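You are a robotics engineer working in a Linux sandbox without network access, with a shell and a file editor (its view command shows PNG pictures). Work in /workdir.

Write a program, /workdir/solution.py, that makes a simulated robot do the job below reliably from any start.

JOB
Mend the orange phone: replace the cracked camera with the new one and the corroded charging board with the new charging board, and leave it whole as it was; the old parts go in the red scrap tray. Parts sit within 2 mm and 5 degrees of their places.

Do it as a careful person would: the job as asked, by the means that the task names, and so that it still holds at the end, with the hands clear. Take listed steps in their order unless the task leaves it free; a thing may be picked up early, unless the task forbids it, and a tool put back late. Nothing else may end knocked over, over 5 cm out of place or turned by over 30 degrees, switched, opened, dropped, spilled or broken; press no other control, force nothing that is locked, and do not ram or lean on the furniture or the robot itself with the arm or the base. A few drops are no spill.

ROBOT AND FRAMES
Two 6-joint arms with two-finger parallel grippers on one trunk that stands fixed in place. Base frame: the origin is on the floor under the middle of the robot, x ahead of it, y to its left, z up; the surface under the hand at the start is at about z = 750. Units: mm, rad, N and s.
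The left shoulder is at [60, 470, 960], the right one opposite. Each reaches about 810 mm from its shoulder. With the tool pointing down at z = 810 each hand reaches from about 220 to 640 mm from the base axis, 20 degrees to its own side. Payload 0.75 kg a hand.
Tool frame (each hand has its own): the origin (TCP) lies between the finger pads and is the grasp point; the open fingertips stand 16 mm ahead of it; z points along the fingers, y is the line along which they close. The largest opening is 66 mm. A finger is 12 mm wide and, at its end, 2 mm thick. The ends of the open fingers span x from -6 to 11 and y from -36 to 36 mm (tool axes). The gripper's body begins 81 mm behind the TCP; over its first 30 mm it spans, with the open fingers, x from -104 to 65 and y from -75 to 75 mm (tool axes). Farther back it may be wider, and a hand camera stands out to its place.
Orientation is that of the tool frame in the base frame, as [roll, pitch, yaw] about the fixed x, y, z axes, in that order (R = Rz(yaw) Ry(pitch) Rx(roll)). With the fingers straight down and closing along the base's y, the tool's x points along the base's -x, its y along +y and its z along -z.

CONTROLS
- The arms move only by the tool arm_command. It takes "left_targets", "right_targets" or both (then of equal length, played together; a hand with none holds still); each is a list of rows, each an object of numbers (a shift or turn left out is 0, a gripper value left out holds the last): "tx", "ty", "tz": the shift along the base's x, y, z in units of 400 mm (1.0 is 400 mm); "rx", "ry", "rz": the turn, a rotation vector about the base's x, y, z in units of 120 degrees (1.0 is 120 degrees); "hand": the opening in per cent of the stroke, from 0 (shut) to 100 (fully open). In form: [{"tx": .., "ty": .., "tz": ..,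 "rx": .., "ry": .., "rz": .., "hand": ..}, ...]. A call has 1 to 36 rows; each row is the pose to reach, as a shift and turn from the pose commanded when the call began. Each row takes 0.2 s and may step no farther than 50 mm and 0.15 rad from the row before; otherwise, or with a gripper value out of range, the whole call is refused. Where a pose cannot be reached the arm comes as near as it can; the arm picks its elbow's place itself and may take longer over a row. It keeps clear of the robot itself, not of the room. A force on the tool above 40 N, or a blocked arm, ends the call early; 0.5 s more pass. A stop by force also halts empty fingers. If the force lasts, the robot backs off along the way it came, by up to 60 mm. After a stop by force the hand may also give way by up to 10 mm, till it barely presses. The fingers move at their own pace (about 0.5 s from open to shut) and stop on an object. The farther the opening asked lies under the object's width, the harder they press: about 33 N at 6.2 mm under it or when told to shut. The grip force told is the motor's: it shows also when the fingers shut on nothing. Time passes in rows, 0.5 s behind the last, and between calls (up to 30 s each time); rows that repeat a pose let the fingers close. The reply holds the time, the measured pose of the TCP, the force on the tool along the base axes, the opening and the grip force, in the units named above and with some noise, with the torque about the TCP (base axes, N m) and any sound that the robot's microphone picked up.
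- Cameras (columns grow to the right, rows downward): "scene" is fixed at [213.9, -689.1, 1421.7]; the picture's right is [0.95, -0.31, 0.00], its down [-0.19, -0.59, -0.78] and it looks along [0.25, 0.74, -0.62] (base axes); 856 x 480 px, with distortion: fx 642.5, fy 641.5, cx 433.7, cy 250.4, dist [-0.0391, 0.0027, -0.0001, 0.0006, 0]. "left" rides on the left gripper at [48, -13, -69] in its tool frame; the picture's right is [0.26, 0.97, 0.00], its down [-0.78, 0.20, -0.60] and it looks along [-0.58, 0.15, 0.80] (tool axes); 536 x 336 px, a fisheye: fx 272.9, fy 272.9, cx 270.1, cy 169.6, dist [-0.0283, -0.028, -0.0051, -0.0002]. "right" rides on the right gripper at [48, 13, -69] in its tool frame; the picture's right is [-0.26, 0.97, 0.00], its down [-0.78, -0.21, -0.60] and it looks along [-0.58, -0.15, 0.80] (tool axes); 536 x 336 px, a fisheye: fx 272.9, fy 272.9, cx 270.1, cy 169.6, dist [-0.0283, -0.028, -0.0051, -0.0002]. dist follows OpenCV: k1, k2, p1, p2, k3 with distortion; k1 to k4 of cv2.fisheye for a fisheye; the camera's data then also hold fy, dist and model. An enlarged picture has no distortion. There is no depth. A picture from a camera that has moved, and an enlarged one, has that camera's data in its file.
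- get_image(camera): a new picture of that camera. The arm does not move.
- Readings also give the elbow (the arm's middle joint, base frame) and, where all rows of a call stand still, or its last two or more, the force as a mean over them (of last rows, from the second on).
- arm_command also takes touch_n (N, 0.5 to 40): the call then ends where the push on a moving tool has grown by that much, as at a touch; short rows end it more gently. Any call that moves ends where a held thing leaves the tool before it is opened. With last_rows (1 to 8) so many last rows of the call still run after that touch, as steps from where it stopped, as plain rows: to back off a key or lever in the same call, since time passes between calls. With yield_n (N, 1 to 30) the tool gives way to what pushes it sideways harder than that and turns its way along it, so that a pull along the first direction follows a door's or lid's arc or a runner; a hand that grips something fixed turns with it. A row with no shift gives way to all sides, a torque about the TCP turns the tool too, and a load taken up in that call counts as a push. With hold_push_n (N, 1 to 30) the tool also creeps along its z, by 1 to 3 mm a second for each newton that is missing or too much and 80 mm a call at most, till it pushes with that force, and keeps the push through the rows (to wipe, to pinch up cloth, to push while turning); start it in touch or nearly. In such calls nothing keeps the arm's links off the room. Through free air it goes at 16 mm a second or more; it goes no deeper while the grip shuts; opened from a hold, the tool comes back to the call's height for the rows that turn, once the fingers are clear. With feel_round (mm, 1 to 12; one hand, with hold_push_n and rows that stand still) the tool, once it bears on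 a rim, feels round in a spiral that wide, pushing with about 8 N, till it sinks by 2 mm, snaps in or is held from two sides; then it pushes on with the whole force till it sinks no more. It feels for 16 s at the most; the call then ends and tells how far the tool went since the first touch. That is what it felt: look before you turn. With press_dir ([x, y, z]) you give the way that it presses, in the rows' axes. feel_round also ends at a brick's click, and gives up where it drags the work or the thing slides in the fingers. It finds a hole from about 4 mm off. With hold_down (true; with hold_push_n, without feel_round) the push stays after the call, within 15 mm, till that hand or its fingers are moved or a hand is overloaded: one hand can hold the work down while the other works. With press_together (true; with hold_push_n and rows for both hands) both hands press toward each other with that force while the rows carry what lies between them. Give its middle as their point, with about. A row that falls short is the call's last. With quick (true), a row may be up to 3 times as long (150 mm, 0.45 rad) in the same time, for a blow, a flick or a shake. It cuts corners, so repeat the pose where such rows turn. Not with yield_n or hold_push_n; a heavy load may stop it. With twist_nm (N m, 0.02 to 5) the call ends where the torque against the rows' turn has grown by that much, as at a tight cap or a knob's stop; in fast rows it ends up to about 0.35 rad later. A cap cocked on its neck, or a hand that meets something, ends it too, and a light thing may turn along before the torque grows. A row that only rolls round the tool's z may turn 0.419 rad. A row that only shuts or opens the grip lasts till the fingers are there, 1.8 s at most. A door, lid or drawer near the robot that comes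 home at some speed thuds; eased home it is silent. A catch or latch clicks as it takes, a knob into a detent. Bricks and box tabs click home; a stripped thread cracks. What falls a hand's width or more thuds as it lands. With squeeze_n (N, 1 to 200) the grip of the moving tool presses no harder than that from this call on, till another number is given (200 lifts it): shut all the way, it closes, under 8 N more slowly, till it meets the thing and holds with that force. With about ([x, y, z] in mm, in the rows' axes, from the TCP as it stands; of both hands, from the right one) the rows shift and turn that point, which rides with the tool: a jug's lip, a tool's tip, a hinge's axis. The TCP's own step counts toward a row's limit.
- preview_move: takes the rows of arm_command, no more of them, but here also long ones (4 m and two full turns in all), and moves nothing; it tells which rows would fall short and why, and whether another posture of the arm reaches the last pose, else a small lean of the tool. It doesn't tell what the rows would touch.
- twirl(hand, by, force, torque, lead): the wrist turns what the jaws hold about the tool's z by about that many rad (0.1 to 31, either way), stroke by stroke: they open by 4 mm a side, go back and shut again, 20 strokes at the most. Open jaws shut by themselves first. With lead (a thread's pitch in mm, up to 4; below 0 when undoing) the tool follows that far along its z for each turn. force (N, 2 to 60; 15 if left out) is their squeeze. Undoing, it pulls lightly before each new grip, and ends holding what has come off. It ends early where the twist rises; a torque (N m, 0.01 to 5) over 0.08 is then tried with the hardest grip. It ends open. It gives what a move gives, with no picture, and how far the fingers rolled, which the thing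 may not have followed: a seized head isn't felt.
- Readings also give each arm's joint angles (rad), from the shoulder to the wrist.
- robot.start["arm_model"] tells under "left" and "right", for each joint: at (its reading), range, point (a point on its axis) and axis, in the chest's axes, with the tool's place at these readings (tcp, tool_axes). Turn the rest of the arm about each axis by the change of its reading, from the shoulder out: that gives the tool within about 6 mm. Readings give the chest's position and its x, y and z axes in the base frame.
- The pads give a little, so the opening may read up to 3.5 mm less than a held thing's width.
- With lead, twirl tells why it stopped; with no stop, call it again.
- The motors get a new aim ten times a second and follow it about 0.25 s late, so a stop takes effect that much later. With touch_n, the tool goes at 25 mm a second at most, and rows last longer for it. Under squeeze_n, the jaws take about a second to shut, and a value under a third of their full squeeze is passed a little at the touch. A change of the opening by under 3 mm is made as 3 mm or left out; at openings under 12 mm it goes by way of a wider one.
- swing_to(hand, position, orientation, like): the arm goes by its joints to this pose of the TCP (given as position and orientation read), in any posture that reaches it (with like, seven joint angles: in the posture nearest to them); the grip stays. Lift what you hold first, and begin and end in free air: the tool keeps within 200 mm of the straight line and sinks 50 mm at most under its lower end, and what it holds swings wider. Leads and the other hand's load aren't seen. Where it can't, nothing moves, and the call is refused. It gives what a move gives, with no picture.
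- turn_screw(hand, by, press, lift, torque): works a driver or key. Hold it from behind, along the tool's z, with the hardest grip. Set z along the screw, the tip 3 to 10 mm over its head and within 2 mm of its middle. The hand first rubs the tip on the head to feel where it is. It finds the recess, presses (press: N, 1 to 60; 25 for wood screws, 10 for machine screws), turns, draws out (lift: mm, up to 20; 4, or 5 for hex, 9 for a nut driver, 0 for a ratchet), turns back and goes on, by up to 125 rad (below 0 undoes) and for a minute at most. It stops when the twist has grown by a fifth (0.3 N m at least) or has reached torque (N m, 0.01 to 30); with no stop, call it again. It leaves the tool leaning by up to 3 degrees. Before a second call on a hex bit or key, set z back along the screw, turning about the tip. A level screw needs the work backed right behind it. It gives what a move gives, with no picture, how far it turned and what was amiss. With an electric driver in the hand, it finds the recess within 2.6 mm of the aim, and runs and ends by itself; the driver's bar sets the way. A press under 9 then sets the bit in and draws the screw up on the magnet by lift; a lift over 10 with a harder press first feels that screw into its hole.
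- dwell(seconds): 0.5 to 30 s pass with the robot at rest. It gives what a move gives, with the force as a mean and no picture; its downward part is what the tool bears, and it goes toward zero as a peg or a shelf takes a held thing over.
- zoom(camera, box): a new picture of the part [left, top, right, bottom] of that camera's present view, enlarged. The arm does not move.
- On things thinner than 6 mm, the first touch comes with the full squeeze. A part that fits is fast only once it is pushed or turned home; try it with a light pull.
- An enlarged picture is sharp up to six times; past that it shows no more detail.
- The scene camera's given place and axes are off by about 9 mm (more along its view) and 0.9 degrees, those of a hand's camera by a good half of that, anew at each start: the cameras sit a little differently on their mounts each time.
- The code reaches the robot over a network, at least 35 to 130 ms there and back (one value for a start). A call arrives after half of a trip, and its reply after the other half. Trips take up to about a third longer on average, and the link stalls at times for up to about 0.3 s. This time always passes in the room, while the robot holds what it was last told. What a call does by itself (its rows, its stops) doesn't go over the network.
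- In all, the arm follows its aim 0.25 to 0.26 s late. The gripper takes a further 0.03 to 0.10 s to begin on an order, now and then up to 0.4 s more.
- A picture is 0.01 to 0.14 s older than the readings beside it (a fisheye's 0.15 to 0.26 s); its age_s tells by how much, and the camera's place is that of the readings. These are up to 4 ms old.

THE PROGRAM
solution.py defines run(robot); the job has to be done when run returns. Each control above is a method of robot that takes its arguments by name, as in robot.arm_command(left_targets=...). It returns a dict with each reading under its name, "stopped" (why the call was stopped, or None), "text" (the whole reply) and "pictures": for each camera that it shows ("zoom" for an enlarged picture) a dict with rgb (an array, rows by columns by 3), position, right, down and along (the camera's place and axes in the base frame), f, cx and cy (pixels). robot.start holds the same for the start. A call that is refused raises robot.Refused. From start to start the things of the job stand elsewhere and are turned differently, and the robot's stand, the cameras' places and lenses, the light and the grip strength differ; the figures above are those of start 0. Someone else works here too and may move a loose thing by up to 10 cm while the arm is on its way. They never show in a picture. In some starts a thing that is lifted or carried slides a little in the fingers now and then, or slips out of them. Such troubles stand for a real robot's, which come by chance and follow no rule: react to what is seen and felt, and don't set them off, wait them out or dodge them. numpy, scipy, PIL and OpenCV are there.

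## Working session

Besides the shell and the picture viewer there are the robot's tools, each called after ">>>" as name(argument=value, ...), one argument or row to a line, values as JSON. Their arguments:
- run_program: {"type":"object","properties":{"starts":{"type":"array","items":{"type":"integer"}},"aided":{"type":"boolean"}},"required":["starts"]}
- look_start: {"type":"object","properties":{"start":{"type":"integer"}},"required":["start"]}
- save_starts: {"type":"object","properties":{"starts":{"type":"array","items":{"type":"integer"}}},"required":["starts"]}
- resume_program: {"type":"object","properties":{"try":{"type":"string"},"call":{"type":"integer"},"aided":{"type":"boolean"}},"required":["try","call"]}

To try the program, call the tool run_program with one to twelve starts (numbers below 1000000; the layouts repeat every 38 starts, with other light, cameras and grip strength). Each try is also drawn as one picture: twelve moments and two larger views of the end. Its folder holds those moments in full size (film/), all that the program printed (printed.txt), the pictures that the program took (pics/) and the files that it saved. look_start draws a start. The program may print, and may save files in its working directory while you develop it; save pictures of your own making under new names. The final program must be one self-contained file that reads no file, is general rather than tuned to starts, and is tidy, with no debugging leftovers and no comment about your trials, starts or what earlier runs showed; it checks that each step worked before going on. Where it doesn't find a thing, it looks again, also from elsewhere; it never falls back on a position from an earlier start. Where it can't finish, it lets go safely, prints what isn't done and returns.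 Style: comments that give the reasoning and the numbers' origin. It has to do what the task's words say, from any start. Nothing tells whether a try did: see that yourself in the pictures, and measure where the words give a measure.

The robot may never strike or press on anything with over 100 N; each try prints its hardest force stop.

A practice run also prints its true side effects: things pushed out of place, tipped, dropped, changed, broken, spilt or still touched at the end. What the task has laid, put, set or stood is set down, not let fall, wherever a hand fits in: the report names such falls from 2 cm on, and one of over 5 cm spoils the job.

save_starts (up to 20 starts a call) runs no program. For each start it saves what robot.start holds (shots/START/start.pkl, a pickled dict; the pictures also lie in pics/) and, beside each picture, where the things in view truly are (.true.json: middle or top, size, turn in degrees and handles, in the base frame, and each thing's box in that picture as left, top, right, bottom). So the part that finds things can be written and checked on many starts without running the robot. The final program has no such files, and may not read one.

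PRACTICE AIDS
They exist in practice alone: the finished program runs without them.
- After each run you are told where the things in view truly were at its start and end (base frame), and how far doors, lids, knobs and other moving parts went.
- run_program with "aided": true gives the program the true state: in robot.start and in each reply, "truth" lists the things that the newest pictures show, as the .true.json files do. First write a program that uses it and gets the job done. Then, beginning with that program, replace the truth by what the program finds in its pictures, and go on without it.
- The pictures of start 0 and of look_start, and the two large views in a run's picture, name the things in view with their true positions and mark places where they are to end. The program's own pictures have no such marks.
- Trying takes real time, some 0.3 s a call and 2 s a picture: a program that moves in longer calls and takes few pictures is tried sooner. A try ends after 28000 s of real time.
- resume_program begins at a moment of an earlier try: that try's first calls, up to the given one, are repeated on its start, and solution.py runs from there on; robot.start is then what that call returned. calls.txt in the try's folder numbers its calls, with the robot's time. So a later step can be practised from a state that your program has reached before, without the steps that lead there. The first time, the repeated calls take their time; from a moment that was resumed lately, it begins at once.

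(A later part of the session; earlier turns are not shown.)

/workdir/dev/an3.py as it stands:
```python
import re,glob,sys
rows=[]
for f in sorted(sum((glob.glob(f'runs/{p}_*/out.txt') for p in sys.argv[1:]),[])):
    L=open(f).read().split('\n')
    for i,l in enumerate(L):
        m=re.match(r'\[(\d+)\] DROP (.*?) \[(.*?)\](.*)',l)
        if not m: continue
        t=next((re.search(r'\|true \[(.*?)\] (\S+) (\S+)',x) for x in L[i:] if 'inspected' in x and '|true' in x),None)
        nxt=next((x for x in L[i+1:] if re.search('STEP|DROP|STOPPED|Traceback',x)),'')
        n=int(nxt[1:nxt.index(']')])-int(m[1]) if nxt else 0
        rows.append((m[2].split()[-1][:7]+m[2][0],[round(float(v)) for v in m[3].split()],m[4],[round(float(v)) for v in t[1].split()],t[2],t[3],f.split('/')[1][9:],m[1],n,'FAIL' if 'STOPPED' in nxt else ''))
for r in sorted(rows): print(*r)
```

>>> run_program(
  starts=[76,77,78,79,80,81,87,88,89,92],
  aided=true,
)

```text
start 76: the program ran to its end; ended at 1230 s after 748 calls; force stops 0; side effects: none; picture: runs/030_start76/film.png
truly, at the start (base frame, mm): phone chassis middle [450.0, -94.0, 782.0], turned -90.0 degrees; new camera middle [401.0, 51.0, 764.0], turned -90.0 degrees; new charging board middle [339.0, 51.0, 763.0], turned -90.0 degrees; phone back middle [450.0, -94.0, 786.0], turned -90.0 degrees; red scrap tray top [520.0, 51.0, 754.0], turned -90.0 degrees; battery cell middle [325.0, -355.0, 763.0], turned -90.0 degrees; battery cell middle [325.0, -389.0, 763.0], turned -90.0 degrees; cleaning caddy middle [450.0, 247.0, 761.0], turned -90.0 degrees; contact plate middle [440.0, -400.0, 762.0], turned -90.0 degrees; scrap tray middle [520.0, 51.0, 760.0], turned -90.0 degrees; battery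 cell middle [325.0, -423.0, 763.0], turned -90.0 degrees; battery cell middle [325.0, -457.0, 763.0], turned -90.0 degrees; cell spacer middle [545.0, -400.0, 760.0], turned -90.0 degrees; leaflet middle [707.0, -111.0, 883.0], turned -86.0 degrees; battery cell middle [325.0, -491.0, 763.0], turned -90.0 degrees; battery cell middle [325.0, -525.0, 763.0], turned -90.0 degrees
truly, at the end (base frame, mm): phone chassis middle [450.0, -94.0, 782.0], turned -90.0 degrees; new camera middle [501.0, -77.0, 786.0], turned -90.0 degrees; new charging board middle [428.0, -94.0, 785.0], turned -90.0 degrees; mainboard cover middle [496.0, -94.0, 786.0], turned -90.0 degrees; phone back middle [450.0, -94.0, 786.0], turned -90.0 degrees; cracked camera middle [495.0, 36.0, 757.0], turned -45.0 degrees; corroded charging board middle [520.0, 70.0, 757.0], turned -80.0 degrees; red scrap tray top [520.0, 51.0, 754.0], turned -90.0 degrees; battery cell middle [325.0, -355.0, 763.0], turned -90.0 degrees; battery cell middle [325.0, -389.0, 763.0], turned -90.0 degrees; battery cell middle [325.0, -423.0, 763.0], turned -90.0 degrees; battery cell middle [325.0, -457.0, 763.0], turned -90.0 degrees; contact plate middle [440.0, -400.0, 762.0], turned -90.0 degrees; cleaning caddy middle [450.0, 247.0, 761.0], turned -90.0 degrees; battery cell middle [325.0, -491.0, 763.0], turned -90.0 degrees; battery cell middle [325.0, -525.0, 763.0], turned -90.0 degrees
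Trying again: dropped on purpose
Trying again: dropped on purpose
Trying again: dropped on purpose
Trying again: dropped on purpose
Trying again: dropped on purpose
Trying again: dropped on purpose
Trying again: dropped on purpose
Trying again: the cracked camera has come to rest on something
Trying again: dropped on purpose
Trying again: stopped in row 17 (left hand): the held thing left the tool; the commanded pose is now the measured one
The phone is mended.

start 77: the program ran to its end; ended at 1582 s after 900 calls; force stops 0; side effects: none; picture: runs/030_start77/film.png
truly, at the start (base frame, mm): phone chassis middle [500.0, -144.0, 782.0], turned -90.0 degrees; new camera middle [451.0, 1.0, 764.0], turned -90.0 degrees; new charging board middle [389.0, 1.0, 763.0], turned -90.0 degrees; phone back middle [500.0, -144.0, 786.0], turned -90.0 degrees; red scrap tray top [565.0, -16.0, 754.0], turned 78.0 degrees; cleaning caddy middle [500.0, 197.0, 761.0], turned -90.0 degrees; scrap tray middle [565.0, -16.0, 760.0], turned 78.0 degrees; battery cell middle [375.0, -405.0, 763.0], turned -90.0 degrees; battery cell middle [375.0, -439.0, 763.0], turned -90.0 degrees; battery cell middle [375.0, -473.0, 763.0], turned -90.0 degrees
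truly, at the end (base frame, mm): phone chassis middle [500.0, -144.0, 782.0], turned -90.0 degrees; new camera middle [551.0, -127.0, 786.0], turned -90.0 degrees; new charging board middle [478.0, -144.0, 785.0], turned -91.0 degrees; mainboard cover middle [546.0, -144.0, 786.0], turned -90.0 degrees; speaker housing middle [449.0, -144.0, 786.0], turned -90.0 degrees; slim battery middle [495.0, -144.0, 786.0], turned -90.0 degrees; phone back middle [498.0, -218.0, 758.0], turned 88.0 degrees; cracked camera middle [531.0, -31.0, 757.0], turned -45.0 degrees; corroded charging board middle [581.0, -14.0, 756.0], turned -60.0 degrees; red scrap tray top [565.0, -16.0, 754.0], turned 78.0 degrees; battery cell middle [375.0, -405.0, 763.0], turned -90.0 degrees; battery cell middle [375.0, -439.0, 763.0], turned -90.0 degrees; battery cell middle [375.0, -473.0, 763.0], turned -90.0 degrees; battery cell middle [375.0, -507.0, 763.0], turned -90.0 degrees; contact plate middle [490.0, -450.0, 762.0], turned -90.0 degrees; cleaning caddy middle [500.0, 197.0, 761.0], turned -90.0 degrees
Trying again: dropped on purpose
Trying again: dropped on purpose
Trying again: dropped on purpose
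Trying again: stopped in row 5 (right hand): the held thing left the tool; the commanded pose is now the measured one
Trying again: stopped in row 16 (right hand): the held thing left the tool; the commanded pose is now the measured one
Trying again: dropped on purpose
Trying again: dropped on purpose
Trying again: stopped in row 21 (right hand): the held thing left the tool; the commanded pose is now the measured one
Trying again: the fingers have missed the phone back
Trying again: the phone back is not where it was
Trying again: the phone back is not where it was
Trying again: the phone back is not where it was
Trying again: the phone back is not where it was
Trying again: the phone back is not where it was
Trying again: the phone back is not where it was
Trying again: the phone back is not where it was
Trying again: the phone back is not where it was
Trying again: the phone back is not where it was
Trying again: the phone back is not where it was
Trying again: the phone back is not where it was
Trying again: the phone back is not where it was
Stopped: the phone back could not be put in the phone. Not done: phone back in the phone

start 78: the program ran to its end; ended at 1875 s after 999 calls; force stops 0; side effects: none; picture: runs/030_start78/film.png
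truly, at the start (base frame, mm): phone chassis middle [450.0, -94.0, 782.0], turned -90.0 degrees; new camera middle [401.0, 51.0, 764.0], turned -90.0 degrees; new charging board middle [339.0, 51.0, 763.0], turned -90.0 degrees; phone back middle [450.0, -94.0, 786.0], turned -90.0 degrees; cracked camera middle [501.0, -77.0, 786.0], turned -90.0 degrees; red scrap tray top [520.0, 51.0, 754.0], turned -90.0 degrees; scrap tray middle [520.0, 51.0, 760.0], turned -90.0 degrees; cleaning caddy middle [450.0, 247.0, 761.0], turned -90.0 degrees; battery cell middle [325.0, -355.0, 763.0], turned -90.0 degrees; battery cell middle [325.0, -389.0, 763.0], turned -90.0 degrees; battery cell middle [325.0, -423.0, 763.0], turned -90.0 degrees; contact plate middle [440.0, -400.0, 762.0], turned -90.0 degrees; battery cell middle [325.0, -457.0, 763.0], turned -90.0 degrees
truly, at the end (base frame, mm): phone chassis middle [450.0, -94.0, 782.0], turned -90.0 degrees; new camera middle [501.0, -77.0, 786.0], turned -90.0 degrees; new charging board middle [428.0, -94.0, 785.0], turned -90.0 degrees; mainboard cover middle [496.0, -94.0, 786.0], turned -90.0 degrees; phone back middle [450.0, -94.0, 786.0], turned -90.0 degrees; cracked camera middle [492.0, 33.0, 757.0], turned -45.0 degrees; corroded charging board middle [510.0, 46.0, 756.0], turned -134.0 degrees; red scrap tray top [520.0, 51.0, 754.0], turned -90.0 degrees; battery cell middle [325.0, -355.0, 763.0], turned -90.0 degrees; battery cell middle [325.0, -389.0, 763.0], turned -90.0 degrees; battery cell middle [325.0, -423.0, 763.0], turned -90.0 degrees; battery cell middle [325.0, -457.0, 763.0], turned -90.0 degrees; contact plate middle [440.0, -400.0, 762.0], turned -90.0 degrees; cleaning caddy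 middle [450.0, 247.0, 761.0], turned -90.0 degrees; battery cell middle [325.0, -491.0, 763.0], turned -90.0 degrees; battery cell middle [325.0, -525.0, 763.0], turned -90.0 degrees
Trying again: dropped on purpose
Trying again: dropped on purpose
Trying again: dropped on purpose
Trying again: dropped on purpose
Trying again: stopped in row 4 (left hand): the held thing left the tool; the commanded pose is now the measured one
Trying again: dropped on purpose
Trying again: dropped on purpose
Trying again: dropped on purpose
Trying again: dropped on purpose
Trying again: the speaker housing sits awry
The phone is mended.

start 79: the program ran to its end; ended at 1953 s after 965 calls; force stops 0; side effects: none; picture: runs/030_start79/film.png
truly, at the start (base frame, mm): phone chassis middle [500.0, -94.0, 782.0], turned -90.0 degrees; new camera middle [451.0, 51.0, 764.0], turned -90.0 degrees; new charging board middle [389.0, 51.0, 763.0], turned -90.0 degrees; phone back middle [500.0, -94.0, 786.0], turned -90.0 degrees; red scrap tray top [590.0, 43.0, 754.0], turned -172.0 degrees; battery cell middle [375.0, -355.0, 763.0], turned -90.0 degrees; battery cell middle [375.0, -389.0, 763.0], turned -90.0 degrees; cleaning caddy middle [500.0, 247.0, 761.0], turned -90.0 degrees; scrap tray middle [590.0, 43.0, 760.0], turned -172.0 degrees; battery cell middle [375.0, -423.0, 763.0], turned -90.0 degrees; contact plate middle [490.0, -400.0, 762.0], turned -90.0 degrees; battery cell middle [375.0, -457.0, 763.0], turned -90.0 degrees; battery cell middle [375.0, -491.0, 763.0], turned -90.0 degrees; cell spacer middle [595.0, -400.0, 760.0], turned -90.0 degrees; battery cell middle [375.0, -525.0, 763.0], turned -90.0 degrees
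truly, at the end (base frame, mm): phone chassis middle [500.0, -94.0, 782.0], turned -90.0 degrees; new camera middle [551.0, -77.0, 786.0], turned -90.0 degrees; new charging board middle [478.0, -94.0, 785.0], turned -91.0 degrees; mainboard cover middle [545.0, -153.0, 760.0], turned -91.0 degrees; speaker housing middle [455.0, -260.0, 753.0], turned -30.0 degrees; slim battery middle [380.0, -198.0, 752.0], turned -90.0 degrees; phone back middle [501.0, -180.0, 753.0], turned -90.0 degrees; corroded charging board middle [605.0, 33.0, 756.0], turned -135.0 degrees; red scrap tray top [590.0, 43.0, 754.0], turned -172.0 degrees; battery cell middle [375.0, -355.0, 763.0], turned -90.0 degrees; battery cell middle [375.0, -389.0, 763.0], turned -90.0 degrees; battery cell middle [375.0, -423.0, 763.0], turned -90.0 degrees; battery cell middle [375.0, -457.0, 763.0], turned -90.0 degrees; battery cell middle [375.0, -491.0, 763.0], turned -90.0 degrees; contact plate middle [490.0, -400.0, 762.0], turned -90.0 degrees; cleaning caddy middle [500.0, 247.0, 761.0], turned -90.0 degrees
Trying again: dropped on purpose
Trying again: dropped on purpose
Trying again: dropped on purpose
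Looking from elsewhere: the mat's grid is not to be seen
Looking from elsewhere: the mat's grid is not to be seen
Trying again: the fingers have missed the cracked camera
Looking from elsewhere: the mat's grid is not to be seen
Trying again: dropped on purpose
Trying again: dropped on purpose
Trying again: dropped on purpose
Stopped: the mainboard cover is nowhere to be seen. Not done: mainboard cover in the phone; speaker housing in the phone; battery in the phone; phone back in the phone

start 80: the program ran to its end; ended at 1427 s after 847 calls; force stops 0; side effects: none; picture: runs/030_start80/film.png
truly, at the start (base frame, mm): phone chassis middle [450.0, -194.0, 782.0], turned -90.0 degrees; new camera middle [401.0, -49.0, 764.0], turned -90.0 degrees; new charging board middle [339.0, -49.0, 763.0], turned -90.0 degrees; phone back middle [450.0, -194.0, 786.0], turned -90.0 degrees; red scrap tray top [520.0, -49.0, 754.0], turned -90.0 degrees; cleaning caddy middle [450.0, 147.0, 761.0], turned -90.0 degrees; scrap tray middle [520.0, -49.0, 760.0], turned -90.0 degrees; battery cell middle [325.0, -455.0, 763.0], turned -90.0 degrees; battery cell middle [325.0, -489.0, 763.0], turned -90.0 degrees; contact plate middle [440.0, -500.0, 762.0], turned -90.0 degrees; battery cell middle [325.0, -523.0, 763.0], turned -90.0 degrees; battery cell middle [325.0, -557.0, 763.0], turned -90.0 degrees; leaflet middle [712.0, -216.0, 883.0], turned -88.0 degrees; cell spacer middle [545.0, -500.0, 760.0], turned -90.0 degrees; battery cell middle [325.0, -591.0, 763.0], turned -90.0 degrees
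truly, at the end (base frame, mm): phone chassis middle [450.0, -194.0, 782.0], turned -90.0 degrees; new camera middle [501.0, -177.0, 786.0], turned -90.0 degrees; new charging board middle [428.0, -194.0, 785.0], turned -90.0 degrees; mainboard cover middle [496.0, -194.0, 786.0], turned -90.0 degrees; phone back middle [450.0, -194.0, 786.0], turned -90.0 degrees; cracked camera middle [485.0, -67.0, 757.0], turned -61.0 degrees; corroded charging board middle [531.0, -36.0, 756.0], turned -59.0 degrees; red scrap tray top [520.0, -47.0, 754.0], turned -91.0 degrees; battery cell middle [325.0, -455.0, 763.0], turned -90.0 degrees; polishing cloth middle [437.0, 439.0, 769.0], its own corners [[398.0, 439.0, 751.0], [456.0, 363.0, 751.0], [380.0, 464.0, 776.0], [455.0, 559.0, 751.0]], 23% lying open; battery cell middle [325.0, -489.0, 763.0], turned -90.0 degrees; battery cell middle [325.0, -523.0, 763.0], turned -90.0 degrees; cleaning caddy middle [450.0, 147.0, 761.0], turned -90.0 degrees; contact plate middle [440.0, -500.0, 762.0], turned -90.0 degrees; battery cell middle [325.0, -557.0, 763.0], turned -90.0 degrees; battery cell middle [325.0, -591.0, 763.0], turned -90.0 degrees
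Trying again: dropped on purpose
Trying again: dropped on purpose
Trying again: dropped on purpose
Trying again: dropped on purpose
Trying again: stopped in row 7 (right hand): the held thing left the tool; the commanded pose is now the measured one
Trying again: dropped on purpose
Trying again: dropped on purpose
Trying again: dropped on purpose
Trying again: the speaker housing is not where it was
Trying again: dropped on purpose
The phone is mended.

start 81: the program ran to its end; ended at 150 s after 82 calls; force stops 0; side effects: none; picture: runs/030_start81/film.png
truly, at the start (base frame, mm): phone chassis middle [450.0, -194.0, 782.0], turned -90.0 degrees; new camera middle [401.0, -49.0, 764.0], turned -90.0 degrees; new charging board middle [339.0, -47.0, 763.0], turned -88.0 degrees; phone back middle [450.0, -194.0, 786.0], turned -90.0 degrees; cracked camera middle [501.0, -177.0, 786.0], turned -90.0 degrees; red scrap tray top [549.0, -87.0, 754.0], turned -125.0 degrees; cleaning caddy middle [450.0, 147.0, 761.0], turned -90.0 degrees; contact plate middle [440.0, -500.0, 762.0], turned -90.0 degrees; battery cell middle [325.0, -455.0, 763.0], turned -90.0 degrees; scrap tray middle [549.0, -87.0, 760.0], turned -125.0 degrees; cell spacer middle [545.0, -500.0, 760.0], turned -90.0 degrees; battery cell middle [325.0, -489.0, 763.0], turned -90.0 degrees; battery cell middle [325.0, -523.0, 763.0], turned -90.0 degrees; battery cell middle [325.0, -557.0, 763.0], turned -90.0 degrees; battery cell middle [325.0, -591.0, 763.0], turned -90.0 degrees; leaflet middle [756.0, -212.0, 883.0], turned -89.0 degrees
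truly, at the end (base frame, mm): phone chassis middle [450.0, -194.0, 782.0], turned -90.0 degrees; new camera middle [401.0, -49.0, 764.0], turned -90.0 degrees; new charging board middle [339.0, -47.0, 763.0], turned -88.0 degrees; mainboard cover middle [496.0, -194.0, 786.0], turned -90.0 degrees; speaker housing middle [399.0, -194.0, 786.0], turned -90.0 degrees; slim battery middle [445.0, -194.0, 786.0], turned -90.0 degrees; phone back middle [445.0, -267.0, 758.0], turned -90.0 degrees; cracked camera middle [501.0, -177.0, 786.0], turned -90.0 degrees; red scrap tray top [549.0, -87.0, 754.0], turned -125.0 degrees; battery cell middle [325.0, -455.0, 763.0], turned -90.0 degrees; polishing cloth middle [437.0, 439.0, 769.0], its own corners [[398.0, 439.0, 751.0], [456.0, 363.0, 751.0], [380.0, 464.0, 776.0], [455.0, 559.0, 751.0]], 23% lying open; battery cell middle [325.0, -489.0, 763.0], turned -90.0 degrees; battery cell middle [325.0, -523.0, 763.0], turned -90.0 degrees; cleaning caddy middle [450.0, 147.0, 761.0], turned -90.0 degrees; contact plate middle [440.0, -500.0, 762.0], turned -90.0 degrees; battery cell middle [325.0, -557.0, 763.0], turned -90.0 degrees
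Trying again: dropped on purpose
Stopped: there is no way to take the phone back and put it aside. Not done: phone back aside; battery aside; speaker housing aside; mainboard cover aside; cracked camera in the scrap tray; new camera in the phone; corroded charging board in the scrap tray; new charging board in the phone; mainboard cover in the phone; speaker housing in the phone; battery in the phone; phone back in the phone

start 87: the program ran to its end; ended at 1039 s after 640 calls; force stops 0; side effects: none; picture: runs/030_start87/film.png
truly, at the start (base frame, mm): phone chassis middle [450.0, -144.0, 782.0], turned -90.0 degrees; new camera middle [401.0, 1.0, 764.0], turned -90.0 degrees; new charging board middle [338.0, 0.0, 763.0], turned -87.0 degrees; phone back middle [450.0, -144.0, 786.0], turned -90.0 degrees; red scrap tray top [520.0, 1.0, 754.0], turned -90.0 degrees; battery cell middle [325.0, -405.0, 763.0], turned -90.0 degrees; battery cell middle [325.0, -439.0, 763.0], turned -90.0 degrees; contact plate middle [440.0, -450.0, 762.0], turned -90.0 degrees; battery cell middle [325.0, -473.0, 763.0], turned -90.0 degrees; battery cell middle [325.0, -507.0, 763.0], turned -90.0 degrees; cell spacer middle [545.0, -450.0, 760.0], turned -90.0 degrees; cleaning caddy middle [450.0, 197.0, 761.0], turned -90.0 degrees; battery cell middle [325.0, -541.0, 763.0], turned -90.0 degrees; scrap tray middle [520.0, 1.0, 760.0], turned -90.0 degrees; battery cell middle [325.0, -575.0, 763.0], turned -90.0 degrees; power bank foot middle [465.0, -615.0, 762.0], turned -90.0 degrees
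truly, at the end (base frame, mm): phone chassis middle [450.0, -144.0, 782.0], turned -90.0 degrees; new camera middle [501.0, -127.0, 786.0], turned -90.0 degrees; new charging board middle [428.0, -144.0, 785.0], turned -90.0 degrees; mainboard cover middle [496.0, -144.0, 786.0], turned -90.0 degrees; phone back middle [450.0, -144.0, 786.0], turned -90.0 degrees; cracked camera middle [486.0, -18.0, 757.0], turned -60.0 degrees; corroded charging board middle [530.0, 12.0, 756.0], turned -60.0 degrees; red scrap tray top [520.0, 1.0, 754.0], turned -90.0 degrees; battery cell middle [325.0, -405.0, 763.0], turned -90.0 degrees; battery cell middle [325.0, -439.0, 763.0], turned -90.0 degrees; battery cell middle [325.0, -473.0, 763.0], turned -90.0 degrees; cleaning caddy middle [450.0, 197.0, 761.0], turned -90.0 degrees; contact plate middle [440.0, -450.0, 762.0], turned -90.0 degrees; battery cell middle [325.0, -507.0, 763.0], turned -90.0 degrees; polishing cloth middle [437.0, 489.0, 769.0], its own corners [[398.0, 489.0, 751.0], [456.0, 413.0, 751.0], [380.0, 514.0, 776.0], [455.0, 609.0, 751.0]], 23% lying open; battery cell middle [325.0, -541.0, 763.0], turned -90.0 degrees
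Trying again: dropped on purpose
Trying again: dropped on purpose
Trying again: dropped on purpose
Trying again: dropped on purpose
Trying again: dropped on purpose
Trying again: dropped on purpose
The phone is mended.

start 88: the program ran to its end; ended at 986 s after 628 calls; force stops 0; side effects: none; picture: runs/030_start88/film.png
truly, at the start (base frame, mm): phone chassis middle [500.0, -144.0, 782.0], turned -90.0 degrees; new camera middle [451.0, 1.0, 764.0], turned -90.0 degrees; new charging board middle [389.0, 1.0, 763.0], turned -90.0 degrees; phone back middle [500.0, -144.0, 786.0], turned -90.0 degrees; red scrap tray top [570.0, 1.0, 754.0], turned -90.0 degrees; battery cell middle [375.0, -405.0, 763.0], turned -90.0 degrees; battery cell middle [375.0, -439.0, 763.0], turned -90.0 degrees; battery cell middle [375.0, -473.0, 763.0], turned -90.0 degrees; cleaning caddy middle [500.0, 197.0, 761.0], turned -90.0 degrees; contact plate middle [490.0, -450.0, 762.0], turned -90.0 degrees; battery cell middle [375.0, -507.0, 763.0], turned -90.0 degrees; battery cell middle [375.0, -541.0, 763.0], turned -90.0 degrees; scrap tray middle [570.0, 1.0, 760.0], turned -90.0 degrees; battery cell middle [375.0, -575.0, 763.0], turned -90.0 degrees; cell spacer middle [595.0, -450.0, 760.0], turned -90.0 degrees
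truly, at the end (base frame, mm): phone chassis middle [500.0, -144.0, 782.0], turned -90.0 degrees; new camera middle [551.0, -127.0, 786.0], turned -90.0 degrees; new charging board middle [478.0, -144.0, 785.0], turned -90.0 degrees; mainboard cover middle [546.0, -144.0, 786.0], turned -90.0 degrees; phone back middle [500.0, -144.0, 786.0], turned -90.0 degrees; cracked camera middle [535.0, -20.0, 757.0], turned -45.0 degrees; corroded charging board middle [576.0, -3.0, 756.0], turned -135.0 degrees; red scrap tray top [570.0, 1.0, 754.0], turned -90.0 degrees; battery cell middle [375.0, -405.0, 763.0], turned -90.0 degrees; battery cell middle [375.0, -439.0, 763.0], turned -90.0 degrees; battery cell middle [375.0, -473.0, 763.0], turned -90.0 degrees; battery cell middle [375.0, -507.0, 763.0], turned -90.0 degrees; contact plate middle [490.0, -450.0, 762.0], turned -90.0 degrees; cleaning caddy middle [500.0, 197.0, 761.0], turned -90.0 degrees; battery cell middle [375.0, -541.0, 763.0], turned -90.0 degrees; polishing cloth middle [487.0, 489.0, 769.0], its own corners [[448.0, 489.0, 751.0], [506.0, 413.0, 751.0], [430.0, 514.0, 776.0], [505.0, 609.0, 751.0]], 23% lying open
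Trying again: dropped on purpose
Trying again: dropped on purpose
Trying again: dropped on purpose
The phone is mended.

start 89: the program ran to its end; ended at 1599 s after 971 calls; force stops 0; side effects: none; picture: runs/030_start89/film.png
truly, at the start (base frame, mm): phone chassis middle [500.0, -144.0, 782.0], turned -90.0 degrees; new camera middle [451.0, 1.0, 764.0], turned -90.0 degrees; new charging board middle [389.0, 1.0, 763.0], turned -90.0 degrees; phone back middle [500.0, -144.0, 786.0], turned -90.0 degrees; red scrap tray top [570.0, 1.0, 754.0], turned -90.0 degrees; battery cell middle [375.0, -405.0, 763.0], turned -90.0 degrees; battery cell middle [375.0, -439.0, 763.0], turned -90.0 degrees; contact plate middle [490.0, -450.0, 762.0], turned -90.0 degrees; battery cell middle [375.0, -473.0, 763.0], turned -90.0 degrees; battery cell middle [375.0, -507.0, 763.0], turned -90.0 degrees; cell spacer middle [595.0, -450.0, 760.0], turned -90.0 degrees; battery cell middle [375.0, -541.0, 763.0], turned -90.0 degrees; cleaning caddy middle [500.0, 197.0, 761.0], turned -90.0 degrees; scrap tray middle [570.0, 1.0, 760.0], turned -90.0 degrees; battery cell middle [375.0, -575.0, 763.0], turned -90.0 degrees; leaflet middle [790.0, -154.0, 883.0], turned -92.0 degrees
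truly, at the end (base frame, mm): new camera middle [551.0, -127.0, 786.0], turned -90.0 degrees; new charging board middle [478.0, -144.0, 785.0], turned -90.0 degrees; mainboard cover middle [546.0, -144.0, 786.0], turned -90.0 degrees; phone back middle [500.0, -144.0, 786.0], turned -90.0 degrees; red scrap tray top [570.0, 1.0, 754.0], turned -90.0 degrees; battery cell middle [375.0, -405.0, 763.0], turned -90.0 degrees; battery cell middle [375.0, -439.0, 763.0], turned -90.0 degrees; battery cell middle [375.0, -473.0, 763.0], turned -90.0 degrees; battery cell middle [375.0, -507.0, 763.0], turned -90.0 degrees; cleaning caddy middle [500.0, 197.0, 761.0], turned -90.0 degrees; contact plate middle [490.0, -450.0, 762.0], turned -90.0 degrees; battery cell middle [375.0, -541.0, 763.0], turned -90.0 degrees; polishing cloth middle [487.0, 489.0, 769.0], its own corners [[448.0, 489.0, 751.0], [506.0, 413.0, 751.0], [430.0, 514.0, 776.0], [505.0, 609.0, 751.0]], 23% lying open; battery cell middle [375.0, -575.0, 763.0], turned -90.0 degrees; cell spacer middle [595.0, -450.0, 760.0], turned -90.0 degrees
Trying again: dropped on purpose
Trying again: dropped on purpose
Trying again: dropped on purpose
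Trying again: dropped on purpose
Trying again: dropped on purpose
Trying again: the new camera does not click in
Trying again: dropped on purpose
Trying again: dropped on purpose
Trying again: dropped on purpose
Trying again: stopped in row 24 (right hand): the held thing left the tool; the commanded pose is now the measured one
The phone is mended.

start 92: the program ran to its end; ended at 1180 s after 742 calls; force stops 0; side effects: none; picture: runs/030_start92/film.png
truly, at the start (base frame, mm): phone chassis middle [450.0, -94.0, 782.0], turned -90.0 degrees; new camera middle [401.0, 51.0, 764.0], turned -90.0 degrees; new charging board middle [339.0, 51.0, 763.0], turned -90.0 degrees; phone back middle [450.0, -94.0, 786.0], turned -90.0 degrees; red scrap tray top [520.0, 51.0, 754.0], turned -90.0 degrees; scrap tray middle [520.0, 51.0, 760.0], turned -90.0 degrees; cleaning caddy middle [450.0, 247.0, 761.0], turned -90.0 degrees; battery cell middle [325.0, -355.0, 763.0], turned -90.0 degrees; battery cell middle [325.0, -389.0, 763.0], turned -90.0 degrees; battery cell middle [325.0, -423.0, 763.0], turned -90.0 degrees; contact plate middle [440.0, -400.0, 762.0], turned -90.0 degrees; battery cell middle [325.0, -457.0, 763.0], turned -90.0 degrees
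truly, at the end (base frame, mm): phone chassis middle [450.0, -94.0, 782.0], turned -90.0 degrees; new camera middle [501.0, -77.0, 786.0], turned -90.0 degrees; new charging board middle [428.0, -94.0, 785.0], turned -90.0 degrees; mainboard cover middle [496.0, -94.0, 786.0], turned -90.0 degrees; phone back middle [450.0, -94.0, 786.0], turned -90.0 degrees; cracked camera middle [491.0, 32.0, 757.0], turned -45.0 degrees; corroded charging board middle [531.0, 46.0, 756.0], turned -135.0 degrees; red scrap tray top [520.0, 51.0, 754.0], turned -90.0 degrees; battery cell middle [325.0, -355.0, 763.0], turned -90.0 degrees; battery cell middle [325.0, -389.0, 763.0], turned -90.0 degrees; battery cell middle [325.0, -423.0, 763.0], turned -90.0 degrees; battery cell middle [325.0, -457.0, 763.0], turned -90.0 degrees; contact plate middle [440.0, -400.0, 762.0], turned -90.0 degrees; cleaning caddy middle [450.0, 247.0, 761.0], turned -90.0 degrees; battery cell middle [325.0, -491.0, 763.0], turned -90.0 degrees; battery cell middle [325.0, -525.0, 763.0], turned -90.0 degrees
Trying again: dropped on purpose
Trying again: dropped on purpose
Trying again: dropped on purpose
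Trying again: dropped on purpose
Trying again: dropped on purpose
Trying again: dropped on purpose
Trying again: dropped on purpose
Trying again: dropped on purpose
The phone is mended.
```

```bash
cd /workdir; python3 dev/an3.py 030; tail -12 runs/030_start81/out.txt | cut -c1-200
```

```text
backp [-1, -91, 26]  yaw 0 [-1, -91, 0] 0 0 87 547 30 
backp [-1, -79, 33]  yaw 0 [-1, -79, 0] 1 7 77 602 30 
backp [0, -69, 45]  yaw 0 [2, -67, 0] 6 31 78 78 44 
backp [0, -69, 46]  yaw -0 [-5, -73, 0] 0 9 81 68 12 FAIL
backp [0, -67, 46]  yaw 0 [0, -59, 0] 0 32 80 73 42 
backp [0, -54, 47]  yaw -0 [-1, -48, 0] 0 38 76 77 43 
backp [0, -52, 47]  yaw -0 [4, -49, 0] 2 38 77 632 266 FAIL
backp [0, -38, 47]  yaw -0 [-1, -48, 0] 0 38 87 577 0 
backp [0, -11, 47]  yaw 0 [-1, -12, 31] 0 6 92 677 0 
backp [1, -86, 35]  yaw -0 [1, -86, 0] 0 0 79 70 12 
backp [1, -55, 42]  yaw -1 [1, -48, 0] 1 38 76 120 40 
backp [2, -71, 44]  yaw 0 [1, -77, 0] 3 7 89 81 40 
batteryb [-105, -112, 26]  yaw -51 [-106, -113, 0] -52 0 92 129 14 
batteryb [-89, -80, 31]  yaw 43 [-89, -79, 0] 43 8 80 163 46 
batteryb [-23, -73, 42]  yaw 0 [-23, -74, 6] 0 2 92 100 29 
batteryb [-6, -63, 47]  yaw -0 [-19, -67, 6] 11 2 88 485 79 
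batteryb [-6, -57, 47]  yaw 0 [-13, -66, 6] 9 2 87 93 43 
batteryb [-3, -47, 47]  yaw 0 [-5, -54, -1] 0 44 80 131 32 
boardc [-67, 82, 34]  yaw 22 [-65, 84, 0] 22 0 87 307 38 
boardc [-59, 70, 32]  yaw 0 [-60, 70, 0] 0 10 78 297 42 
boardc [-44, 66, 38]  yaw -0 [-45, 66, 0] 2 12 89 634 55 
boardc [-24, 45, 45]  yaw 0 [-24, 56, 0] -4 15 76 491 52 
boardc [18, 99, 40]  yaw 12 [12, 93, -1] 2 39 87 275 32 
boardc [18, 106, 30]  yaw -24 [9, 125, -1] 16 36 78 339 38 
boardc [29, 98, 38]  yaw 15 [28, 98, 20] 15 0 77 281 39 
boardc [32, 112, 38]  yaw 16 [32, 112, 20] 16 0 80 428 46 
boardc [57, 136, 31]  yaw -43 [57, 137, 4] -42 0 89 689 17 
boardn [-26, 69, 42]  yaw 0 [-27, 68, 0] -1 12 79 751 50 
boardn [-26, 70, 43]  yaw 0 [-26, 73, 0] 0 10 89 727 44 
boardn [-22, 42, 44]  yaw 0 [-20, 50, 0] 0 44 78 400 94 
boardn [-22, 61, 41]  yaw -0 [-23, 55, 0] -2 17 77 338 88 
camerac [-49, 87, 25]  yaw 0 [-48, 87, 0] 0 0 79 186 44 
camerac [37, 139, 31]  yaw -22 [-11, 130, 0] 15 180 79 230 325 
cameran [-87, 86, 25]  yaw -1 [-88, 86, 0] -1 0 79 615 55 
cameran [51, 58, 42]  yaw 0 [51, 59, 0] 0 0 80 363 47 
coverm [-15, -131, 23]  yaw 59 [-15, -132, 6] 59 0 92 460 60 
coverm [30, 63, 41]  yaw -0 [30, 66, 0] 0 11 80 251 67 
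coverm [37, -113, 24]  yaw 47 [37, -113, 6] 47 0 76 353 44 
coverm [37, -104, 24]  yaw 38 [38, -104, 6] 38 0 76 322 31 
coverm [40, -86, 25]  yaw 23 [41, -86, 6] 23 0 76 291 31 
coverm [43, -77, 41]  yaw 12 [44, -75, 6] 14 2 76 261 30 
coverm [45, -38, 43]  yaw -0 [52, -50, 0] -9 36 87 399 51 
coverm [46, -59, 45]  yaw -0 [45, -59, 6] -1 3 79 818 145 FAIL
coverm [46, -43, 45]  yaw -0 [59, -48, 0] 5 36 89 198 39 
coverm [46, -32, 44]  yaw -0 [52, -51, 0] 5 39 92 220 44 
coverm [47, -39, 44]  yaw -4 [53, -50, 0] 8 38 89 286 35 
coverm [47, 36, 46]  yaw -0 [44, 61, 0] 5 12 80 541 58 
coverm [50, -45, 42]  yaw 14 [58, -46, 0] -10 37 89 237 49 
coverm [52, -50, 39]  yaw 8 [57, -49, 0] 15 37 89 321 43 
housings [-140, 45, 23]  yaw -1 [-141, 46, 0] -1 0 80 650 56 
housings [-52, -68, 46]  yaw 1 [-52, -70, 6] -2 2 88 123 37 
housings [-52, -46, 44]  yaw -0 [-53, -50, 0] 1 39 78 592 33 
housings [-51, -64, 46]  yaw 0 [-52, -65, 6] 3 2 76 204 39 
housings [-51, -57, 43]  yaw 0 [-55, -61, 6] -2 2 92 567 44 
housings [-51, -57, 44]  yaw -0 [-50, -52, 6] -1 31 88 419 46 
housings [-51, -52, 43]  yaw -0 [-48, -50, 0] -7 39 78 661 253 
housings [-51, -51, 44]  yaw -0 [-53, -49, 0] -3 40 78 560 32 
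housings [-51, -43, 46]  yaw 0 [-53, -49, 0] 8 38 77 125 44 
housings [-51, -37, 45]  yaw 0 [-52, -52, 0] -3 38 78 625 36 
housings [-48, -66, 47]  yaw 1 [-46, -66, 6] 7 2 92 159 39 
housings [-10, -117, 29]  yaw -47 [-10, -116, 6] -47 0 92 538 29 
[80] spot phone back [ -4.32 -73.13   2.88] yaw -0.4 tilt 8.8 |true [ -5. -73.   0.] 0 9 0.93 0.95
[80] spot phone back [ -4.38 -73.08   3.26] yaw 179.5 tilt 9.1 |true [ -5. -73.   0.] 0 9 0.78 0.77
[80] spot phone back [ -4.38 -73.06   3.3 ] yaw 179.6 tilt 9.2 |true [ -5. -73.   0.] 0 9 0.79 0.77
[80] spot phone back [ -4.3  -73.2    2.66] yaw 179.7 tilt 8.7 |true [ -5. -73.   0.] 0 9 0.82 0.77
[80] spot phone back [ -4.68 -72.38   3.35] yaw -0.3 tilt 9.0 |true [ -5. -73.   0.] 0 9 0.84 0.91
[80] spot phone back [ -4.68 -72.38   3.33] yaw -0.3 tilt 9.0 |true [ -5. -73.   0.] 0 9 0.84 0.84
[80] spot phone back [ -4.7  -72.39   3.35] yaw 179.7 tilt 8.8 |true [ -5. -73.   0.] 0 9 0.63 0.76
[80] spot phone back [ -4.45 -76.55  14.36] yaw 180.0 tilt 41.8 |true [ -5. -73.   0.] 0 9 0.50 0.71
[80] spot phone back [ -3.59 -74.98  29.78] yaw -0.5 tilt 6.0 |true [ -5. -73.   0.] 0 9 0.56 0.63
[80] inspected phone back [ -4.76 -72.77   3.99] yaw -0.3 tilt 8.8 |true [ -5. -73.   0.] 0 9 0.79
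[80] STOPPED there is no way to take the phone back and put it aside
[82] real time 243
```

```bash
cd /workdir && n=$(grep -n "left the tool" runs/030_start77/out.txt | tail -1 | cut -d: -f1); tail -n +$((n-2)) runs/030_start77/out.txt | grep -v "located\|settle\|\] spot" | head -40 | cut -c1-200; echo; n=$(grep -n "DROP" runs/030_start79/out.txt | tail -1 | cut -d: -f1); tail -n +$((n-2)) runs/030_start79/out.txt | grep -v "located\|settle\|\] spot" | head -24 | cut -c1-200
```

```text
[672] load phone back [  2.33 -46.11  35.95] yaw 2.1 tilt 47.0 |true [  2. -49.  13.] 2 47 0.96 [-0.    0.01  0.03 -0.01 -0.   -0.  ]
[673]    TEXT ['stopped in row 21 (right hand): the held thing left the tool; the commanded pose is now the measured one']
[673] MISHAP stopped in row 21 (right hand): the held thing left the tool; the commanded pose is now the measured one
[683] inspected phone back [ 0.84  2.22 60.46] yaw -0.8 tilt 1.8 |true [ -2. -49.   0.] -2 38 0.24
[692] inspected phone back [ -2.19 -46.5   19.45] yaw -1.6 tilt 38.2 |true [ -2. -49.   0.] -2 38 0.87
[692] PLAN in the phone right grip [-25.   0.] 0 lean 6 phone back [-0.   0.  33.1] yaw -0.0 tilt 0.0 off [-0.  0.  0.]  14.4
[696] see phone back [ -2.44 -46.51  19.37] yaw -1.6 tilt 38.2 |true [ -2. -49.   0.] -2 38 0.88
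[699] see phone back [ -2.44 -46.48  19.21] yaw -1.7 tilt 38.3 |true [ -2. -49.   0.] -2 38 0.89
[704]    down [-1.73 -2.82  0.43] [0.26 0.7  0.15]
[706] gripped 6.8 [0.26 6.96 7.31]
[706] MISHAP the fingers have missed the phone back
[711]    TRUTH moved phone back [498.0, -193.0, 772.0] -> [498.0, -218.0, 758.0] 88.0 172
[715] inspected phone back [ -1.27 -73.34   4.19] yaw -2.3 tilt 10.6 |true [ -2. -74.   0.] 178 172 0.70
[724] inspected phone back [ -1.55 -73.69   5.07] yaw -2.6 tilt 8.5 |true [ -2. -74.   0.] 178 172 0.72
[730] inspected phone back [ -0.8  -73.04   3.75] yaw 177.6 tilt 9.0 |true [ -2. -74.   0.] 178 172 0.67
[739] inspected phone back [ -1.5  -73.72   5.03] yaw -2.5 tilt 8.8 |true [ -2. -74.   0.] 178 172 0.74
[739] PLAN in the phone right grip [0. 0.] 0 lean 0 phone back [-0.   0.  33.1] yaw -0.0 tilt 0.0 off [-0.  0.  0.]  7.0
[743] see phone back [ -1.46 -73.72   5.03] yaw -2.4 tilt 8.8 |true [ -2. -74.   0.] 178 172 0.64
[743] MISHAP the phone back is not where it was
[752] inspected phone back [ -1.5  -73.7    5.03] yaw -2.5 tilt 8.9 |true [ -2. -74.   0.] 178 172 0.76
[752] PLAN in the phone right grip [0. 0.] 0 lean 0 phone back [-0.   0.  33.1] yaw -0.0 tilt 0.0 off [-0.  0.  0.]  8.5
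[756] see phone back [ -1.46 -73.73   5.02] yaw -2.4 tilt 8.8 |true [ -2. -74.   0.] 178 172 0.65
[756] MISHAP the phone back is not where it was
[765] inspected phone back [ -1.59 -73.73   5.08] yaw -2.5 tilt 9.0 |true [ -2. -74.   0.] 178 172 0.75
[765] PLAN in the phone right grip [0. 0.] 0 lean 0 phone back [-0.   0.  33.1] yaw -0.0 tilt 0.0 off [-0.  0.  0.]  10.0
[769] see phone back [ -1.45 -73.74   5.06] yaw -2.4 tilt 8.9 |true [ -2. -74.   0.] 178 172 0.65
[769] MISHAP the phone back is not where it was
[778] inspected phone back [ -1.41 -73.72   4.96] yaw -2.5 tilt 8.8 |true [ -2. -74.   0.] 178 172 0.74
[778] PLAN in the phone right grip [0. 0.] 0 lean 0 phone back [-0.   0.  33.1] yaw -0.0 tilt 0.0 off [-0.  0.  0.]  11.5
[782] see phone back [ -1.46 -73.71   5.  ] yaw -2.4 tilt 8.7 |true [ -2. -74.   0.] 178 172 0.65
[785] see phone back [ -1.43 -73.7    5.01] yaw -2.4 tilt 8.7 |true [ -2. -74.   0.] 178 172 0.64
[785] MISHAP the phone back is not where it was
[794] inspected phone back [ -1.55 -73.72   5.04] yaw -2.5 tilt 9.0 |true [ -2. -74.   0.] 178 172 0.75
[794] PLAN in the phone right grip [0. 0.] 0 lean 0 phone back [-0.   0.  33.1] yaw -0.0 tilt 0.0 off [-0.  0.  0.]  13.0
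[798] see phone back [ -1.46 -73.74   5.04] yaw -2.4 tilt 8.9 |true [ -2. -74.   0.] 178 172 0.65
[801] see phone back [ -1.4  -73.73   5.01] yaw -2.4 tilt 8.9 |true [ -2. -74.   0.] 178 172 0.64
[801] MISHAP the phone back is not where it was
[810] inspected phone back [ -1.46 -73.69   4.94] yaw -2.5 tilt 8.9 |true [ -2. -74.   0.] 178 172 0.75
[810] PLAN in the phone right grip [0. 0.] 0 lean 0 phone back [-0.   0.  33.1] yaw -0.0 tilt 0.0 off [-0.  0.  0.]  14.5
[814] see phone back [ -1.46 -73.72   4.99] yaw -2.4 tilt 8.8 |true [ -2. -74.   0.] 178 172 0.65

[817] load mainboard cover [  44.41 -165.17   12.21] yaw 89.9 tilt 0.3 |true [  45. -166.   12.] 90 0 0.92 [ 0.17 -0.03 -0.18 -0.04 -0.11 -0.01]
[818] DROP mainboard cover [ 45.95 -59.49  44.73] yaw -0
[820] MISHAP dropped on purpose
[830] inspected mainboard cover [ 45.45 -58.83   7.26] yaw -1.0 tilt 2.3 |true [ 45. -59.   6.] -1 3 0.97
[841] inspected mainboard cover [ 45.28 -58.85   7.66] yaw -1.0 tilt 2.4 |true [ 45. -59.   6.] -1 3 0.93
[849] inspected mainboard cover [ 45.34 -58.81   7.57] yaw -1.0 tilt 2.4 |true [ 45. -59.   6.] -1 3 0.94
[860] inspected mainboard cover [ 45.34 -58.8    7.55] yaw -1.0 tilt 2.5 |true [ 45. -59.   6.] -1 3 0.93
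[868] inspected mainboard cover [ 45.31 -58.84   7.58] yaw -1.0 tilt 2.4 |true [ 45. -59.   6.] -1 3 0.93
[879] inspected mainboard cover [ 45.31 -58.83   7.57] yaw -1.0 tilt 2.4 |true [ 45. -59.   6.] -1 3 0.93
[887] inspected mainboard cover [ 45.23 -58.81   7.73] yaw -1.0 tilt 2.4 |true [ 45. -59.   6.] -1 3 0.92
[898] inspected mainboard cover [ 45.33 -58.81   7.55] yaw -1.0 tilt 2.5 |true [ 45. -59.   6.] -1 3 0.94
[906] inspected mainboard cover [ 45.34 -58.77   7.6 ] yaw -1.0 tilt 2.5 |true [ 45. -59.   6.] -1 3 0.94
[917] inspected mainboard cover [ 45.3  -58.88   7.53] yaw -1.0 tilt 2.4 |true [ 45. -59.   6.] -1 3 0.95
[925] inspected mainboard cover [ 45.33 -58.83   7.53] yaw -1.0 tilt 2.5 |true [ 45. -59.   6.] -1 3 0.94
[936] inspected mainboard cover [ 45.31 -58.82   7.6 ] yaw -1.0 tilt 2.4 |true [ 45. -59.   6.] -1 3 0.94
[944] inspected mainboard cover [ 45.3  -58.84   7.61] yaw -1.0 tilt 2.4 |true [ 45. -59.   6.] -1 3 0.94
[955] inspected mainboard cover [ 45.3  -58.84   7.63] yaw -1.0 tilt 2.4 |true [ 45. -59.   6.] -1 3 0.92
[963] inspected mainboard cover [ 45.28 -58.86   7.83] yaw -0.9 tilt 2.5 |true [ 45. -59.   6.] -1 3 0.91
[963] STOPPED the mainboard cover is nowhere to be seen
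[965] real time 2378
```

```bash
cd /workdir && awk -F'[][]' '$2>=632 && $2<=706' runs/030_start77/out.txt | grep -v "\] spot" | cut -c1-190; grep -h -B3 "left the tool" runs/030_*/out.txt | grep "load\|TEXT" | cut -c1-150
```

```text
[632] DROP phone back [ -0.33 -51.86  46.93] yaw -0
[634] MISHAP dropped on purpose
[641] located right [ 467.28 -186.22  104.6 ] [ 0.05 -0.06  0.04] [-0.05  0.14 -0.06] 0.9
[644] located right [ 476.38 -213.29  105.32] [ 0.21 -0.15 -0.35] [ 0.02 -0.09  0.02] 0.94
[644] inspected phone back [  4.   -47.24  19.08] yaw 2.4 tilt 38.1 |true [  4. -49.   0.] 2 38 0.93
[644] PLAN in the phone right grip [0. 0.] 0 lean 0 phone back [-0.   0.  33.1] yaw -0.0 tilt 0.0 off [-0.  0.  0.]  17.1
[648] located right [ 509.47 -210.52   51.36] [-0.49  0.34 -0.57] [ 0.01 -0.17 -0.2 ] 0.84
[648] see phone back [  4.14 -46.96  18.99] yaw 2.6 tilt 38.1 |true [  4. -49.   0.] 2 38 0.92
[651] located right [ 510.33 -202.36   42.91] [-0.14  0.15  0.06] [-0.11 -0.17 -0.05] 0.82
[651] see phone back [  4.19 -46.78  18.86] yaw 2.6 tilt 38.1 |true [  4. -49.   0.] 2 38 0.88
[653]       settle 1 [ 0.23 -0.12 -0.44] [-0.39 -0.08  0.1 ]
[654]    down [-0.93 -2.67  0.46] [ 0.54  0.43 -0.11]
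[658]       settle 4 [-0.09 -0.41 -0.99] [-0.72 -0.04  0.35]
[661] located right [ 510.35 -202.17   42.91] [ 0.02 -0.12  0.01] [0.03 0.05 0.05] 0.81
[661] see phone back [  3.54 -46.41  18.82] yaw 2.6 tilt 38.1 |true [  3. -49.   0.] 3 38 0.93
[662]       settle 0 [-0.1  -0.41  0.18] [-0.11 -0.24  0.08]
[663]    down [-0.3  -2.74  0.45] [ 0.2   0.6  -0.25]
[665]       settle 2 [ 0.99 -0.57 -0.76] [-0.31 -0.31 -0.03]
[666] gripped 62.6 [-0.6   0.2   0.69]
[668] located right [ 508.32 -193.7    34.47] [ 0.27  0.36 -0.12] [0.24 0.04 0.04] 0.74
[668] load phone back [  2.51 -46.44  22.59] yaw 2.2 tilt 46.9 |true [  2. -50.   0.] 2 46 0.94 [-0.7   0.07  2.83  8.39 -0.32 -0.12]
[672] located right [ 508.21 -193.37   47.77] [ 0.04 -0.78  0.33] [-0.24  0.19 -0.04] 0.9
[672] load phone back [  2.33 -46.11  35.95] yaw 2.1 tilt 47.0 |true [  2. -49.  13.] 2 47 0.96 [-0.    0.01  0.03 -0.01 -0.   -0.  ]
[673]    TEXT ['stopped in row 21 (right hand): the held thing left the tool; the commanded pose is now the measured one']
[673] MISHAP stopped in row 21 (right hand): the held thing left the tool; the commanded pose is now the measured one
[680] located right [ 472.27 -139.97  104.82] [-0.1  -0.06  0.45] [0.09 0.   0.24] 0.9
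[683] located right [ 481.95 -162.79  105.92] [0.04 0.03 0.05] [-0.05  0.01 -0.02] 0.65
[683] inspected phone back [ 0.84  2.22 60.46] yaw -0.8 tilt 1.8 |true [ -2. -49.   0.] -2 38 0.24
[686] located right [ 436.86 -165.84  115.84] [-0.05  0.1  -0.25] [ 0.04 -0.   -0.01] 0.86
[689] located right [ 449.59 -177.55  104.81] [ 0.28 -0.02 -0.11] [0.03 0.   0.02] 0.91
[692] located right [ 463.94 -219.63  105.5 ] [-0.08  0.21 -0.06] [-0.06  0.04 -0.07] 0.6
[692] inspected phone back [ -2.19 -46.5   19.45] yaw -1.6 tilt 38.2 |true [ -2. -49.   0.] -2 38 0.87
[692] PLAN in the phone right grip [-25.   0.] 0 lean 6 phone back [-0.   0.  33.1] yaw -0.0 tilt 0.0 off [-0.  0.  0.]  14.4
[696] located right [ 475.61 -209.49   52.56] [-0.37 -0.47 -0.09] [-0.1   0.03 -0.03] 0.9
[696] see phone back [ -2.44 -46.51  19.37] yaw -1.6 tilt 38.2 |true [ -2. -49.   0.] -2 38 0.88
[699] located right [ 477.64 -200.97   43.01] [ 0.19 -0.04 -0.31] [-0.03  0.07  0.06] 0.9
[699] see phone back [ -2.44 -46.48  19.21] yaw -1.7 tilt 38.3 |true [ -2. -49.   0.] -2 38 0.89
[703]       settle 3 [ 0.47 -0.36 -0.83] [-0.22 -0.05 -0.04]
[704]    down [-1.73 -2.82  0.43] [0.26 0.7  0.15]
[705]       settle 1 [ 0.44 -0.5  -0.28] [-0.15  0.09  0.19]
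[706] gripped 6.8 [0.26 6.96 7.31]
[706] MISHAP the fingers have missed the phone back
[528] load corroded charging board [-25.07  55.98   6.82] yaw -3.3 tilt 14.8 |true [-25.  57.   0.] -4 15 0.84 [-0.32  0.01 -0.14  0.21 -0.15  0.06]
[532] load corroded charging board [-24.98  55.83  18.79] yaw -3.3 tilt 14.9 |true [-25.  56.  12.] -4 15 0.90 [-0.07 -0.05 -0.18 -0.09 -0.35 -0.01]
[533]    TEXT ['stopped in row 17 (left hand): the held thing left the tool; the commanded pose is now the measured one']
[368] load new charging board [-25.89  52.06   5.21] yaw -3.7 tilt 19.3 |true [-24.  55.   1.] 1 19 0.65 [-0.86  0.15  1.5  -0.17  9.7   0.26]
[372] load new charging board [-26.77  50.68  16.86] yaw -3.5 tilt 19.5 |true [-25.  53.  12.] 1 19 0.54 [-0.    0.01 -0.02 -0.09  0.01  0.1 ]
[373]    TEXT ['stopped in row 5 (right hand): the held thing left the tool; the commanded pose is now the measured one']
[438] load mainboard cover [  30.64 -165.1     0.16] yaw 90.0 tilt 0.6 |true [  31. -166.    0.] 90 0 0.99 [ 0.16 -0.07  0.22 -0.32  0.24  0.13]
[442] load mainboard cover [  30.44 -164.81   12.33] yaw 90.2 tilt 0.6 |true [  30. -166.   12.] 90 0 0.95 [ 0.04  0.01  0.06 -0.15 -0.53 -0.02]
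[443]    TEXT ['stopped in row 16 (right hand): the held thing left the tool; the commanded pose is now the measured one']
[668] load phone back [  2.51 -46.44  22.59] yaw 2.2 tilt 46.9 |true [  2. -50.   0.] 2 46 0.94 [-0.7   0.07  2.83  8.39 -0.32 -0.12]
[672] load phone back [  2.33 -46.11  35.95] yaw 2.1 tilt 47.0 |true [  2. -49.  13.] 2 47 0.96 [-0.    0.01  0.03 -0.01 -0.   -0.  ]
[673]    TEXT ['stopped in row 21 (right hand): the held thing left the tool; the commanded pose is now the measured one']
[439] load new charging board [-20.45  49.01  16.12] yaw 0.3 tilt 44.2 |true [-20.  50.  -1.] 1 44 0.67 [ 0.63 -0.05  0.11  0.11  0.19  0.25]
[440]    TEXT ['stopped in row 4 (left hand): the held thing left the tool; the commanded pose is now the measured one']
[276] load mainboard cover [30.36 65.09  5.36] yaw -0.0 tilt 11.2 |true [30. 66.  0.] 0 11 0.92 [ 0.09  0.1  -0.04 -0.21 -0.18  0.13]
[278]    TEXT ['stopped in row 7 (right hand): the held thing left the tool; the commanded pose is now the measured one']
[861] load battery [-134.22  -88.48   -0.29] yaw 30.0 tilt 0.3 |true [-135.  -89.    0.] 30 0 0.92 [-0.24  0.02 -0.46  0.21 -0.08 -0.13]
[865] load battery [-134.69  -89.01   12.62] yaw 30.1 tilt 0.4 |true [-135.  -90.   13.] 30 0 0.88 [ 0.06 -0.02 -0.12 -0.04 -0.15 -0.01]
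[866]    TEXT ['stopped in row 24 (right hand): the held thing left the tool; the commanded pose is now the measured one']
```

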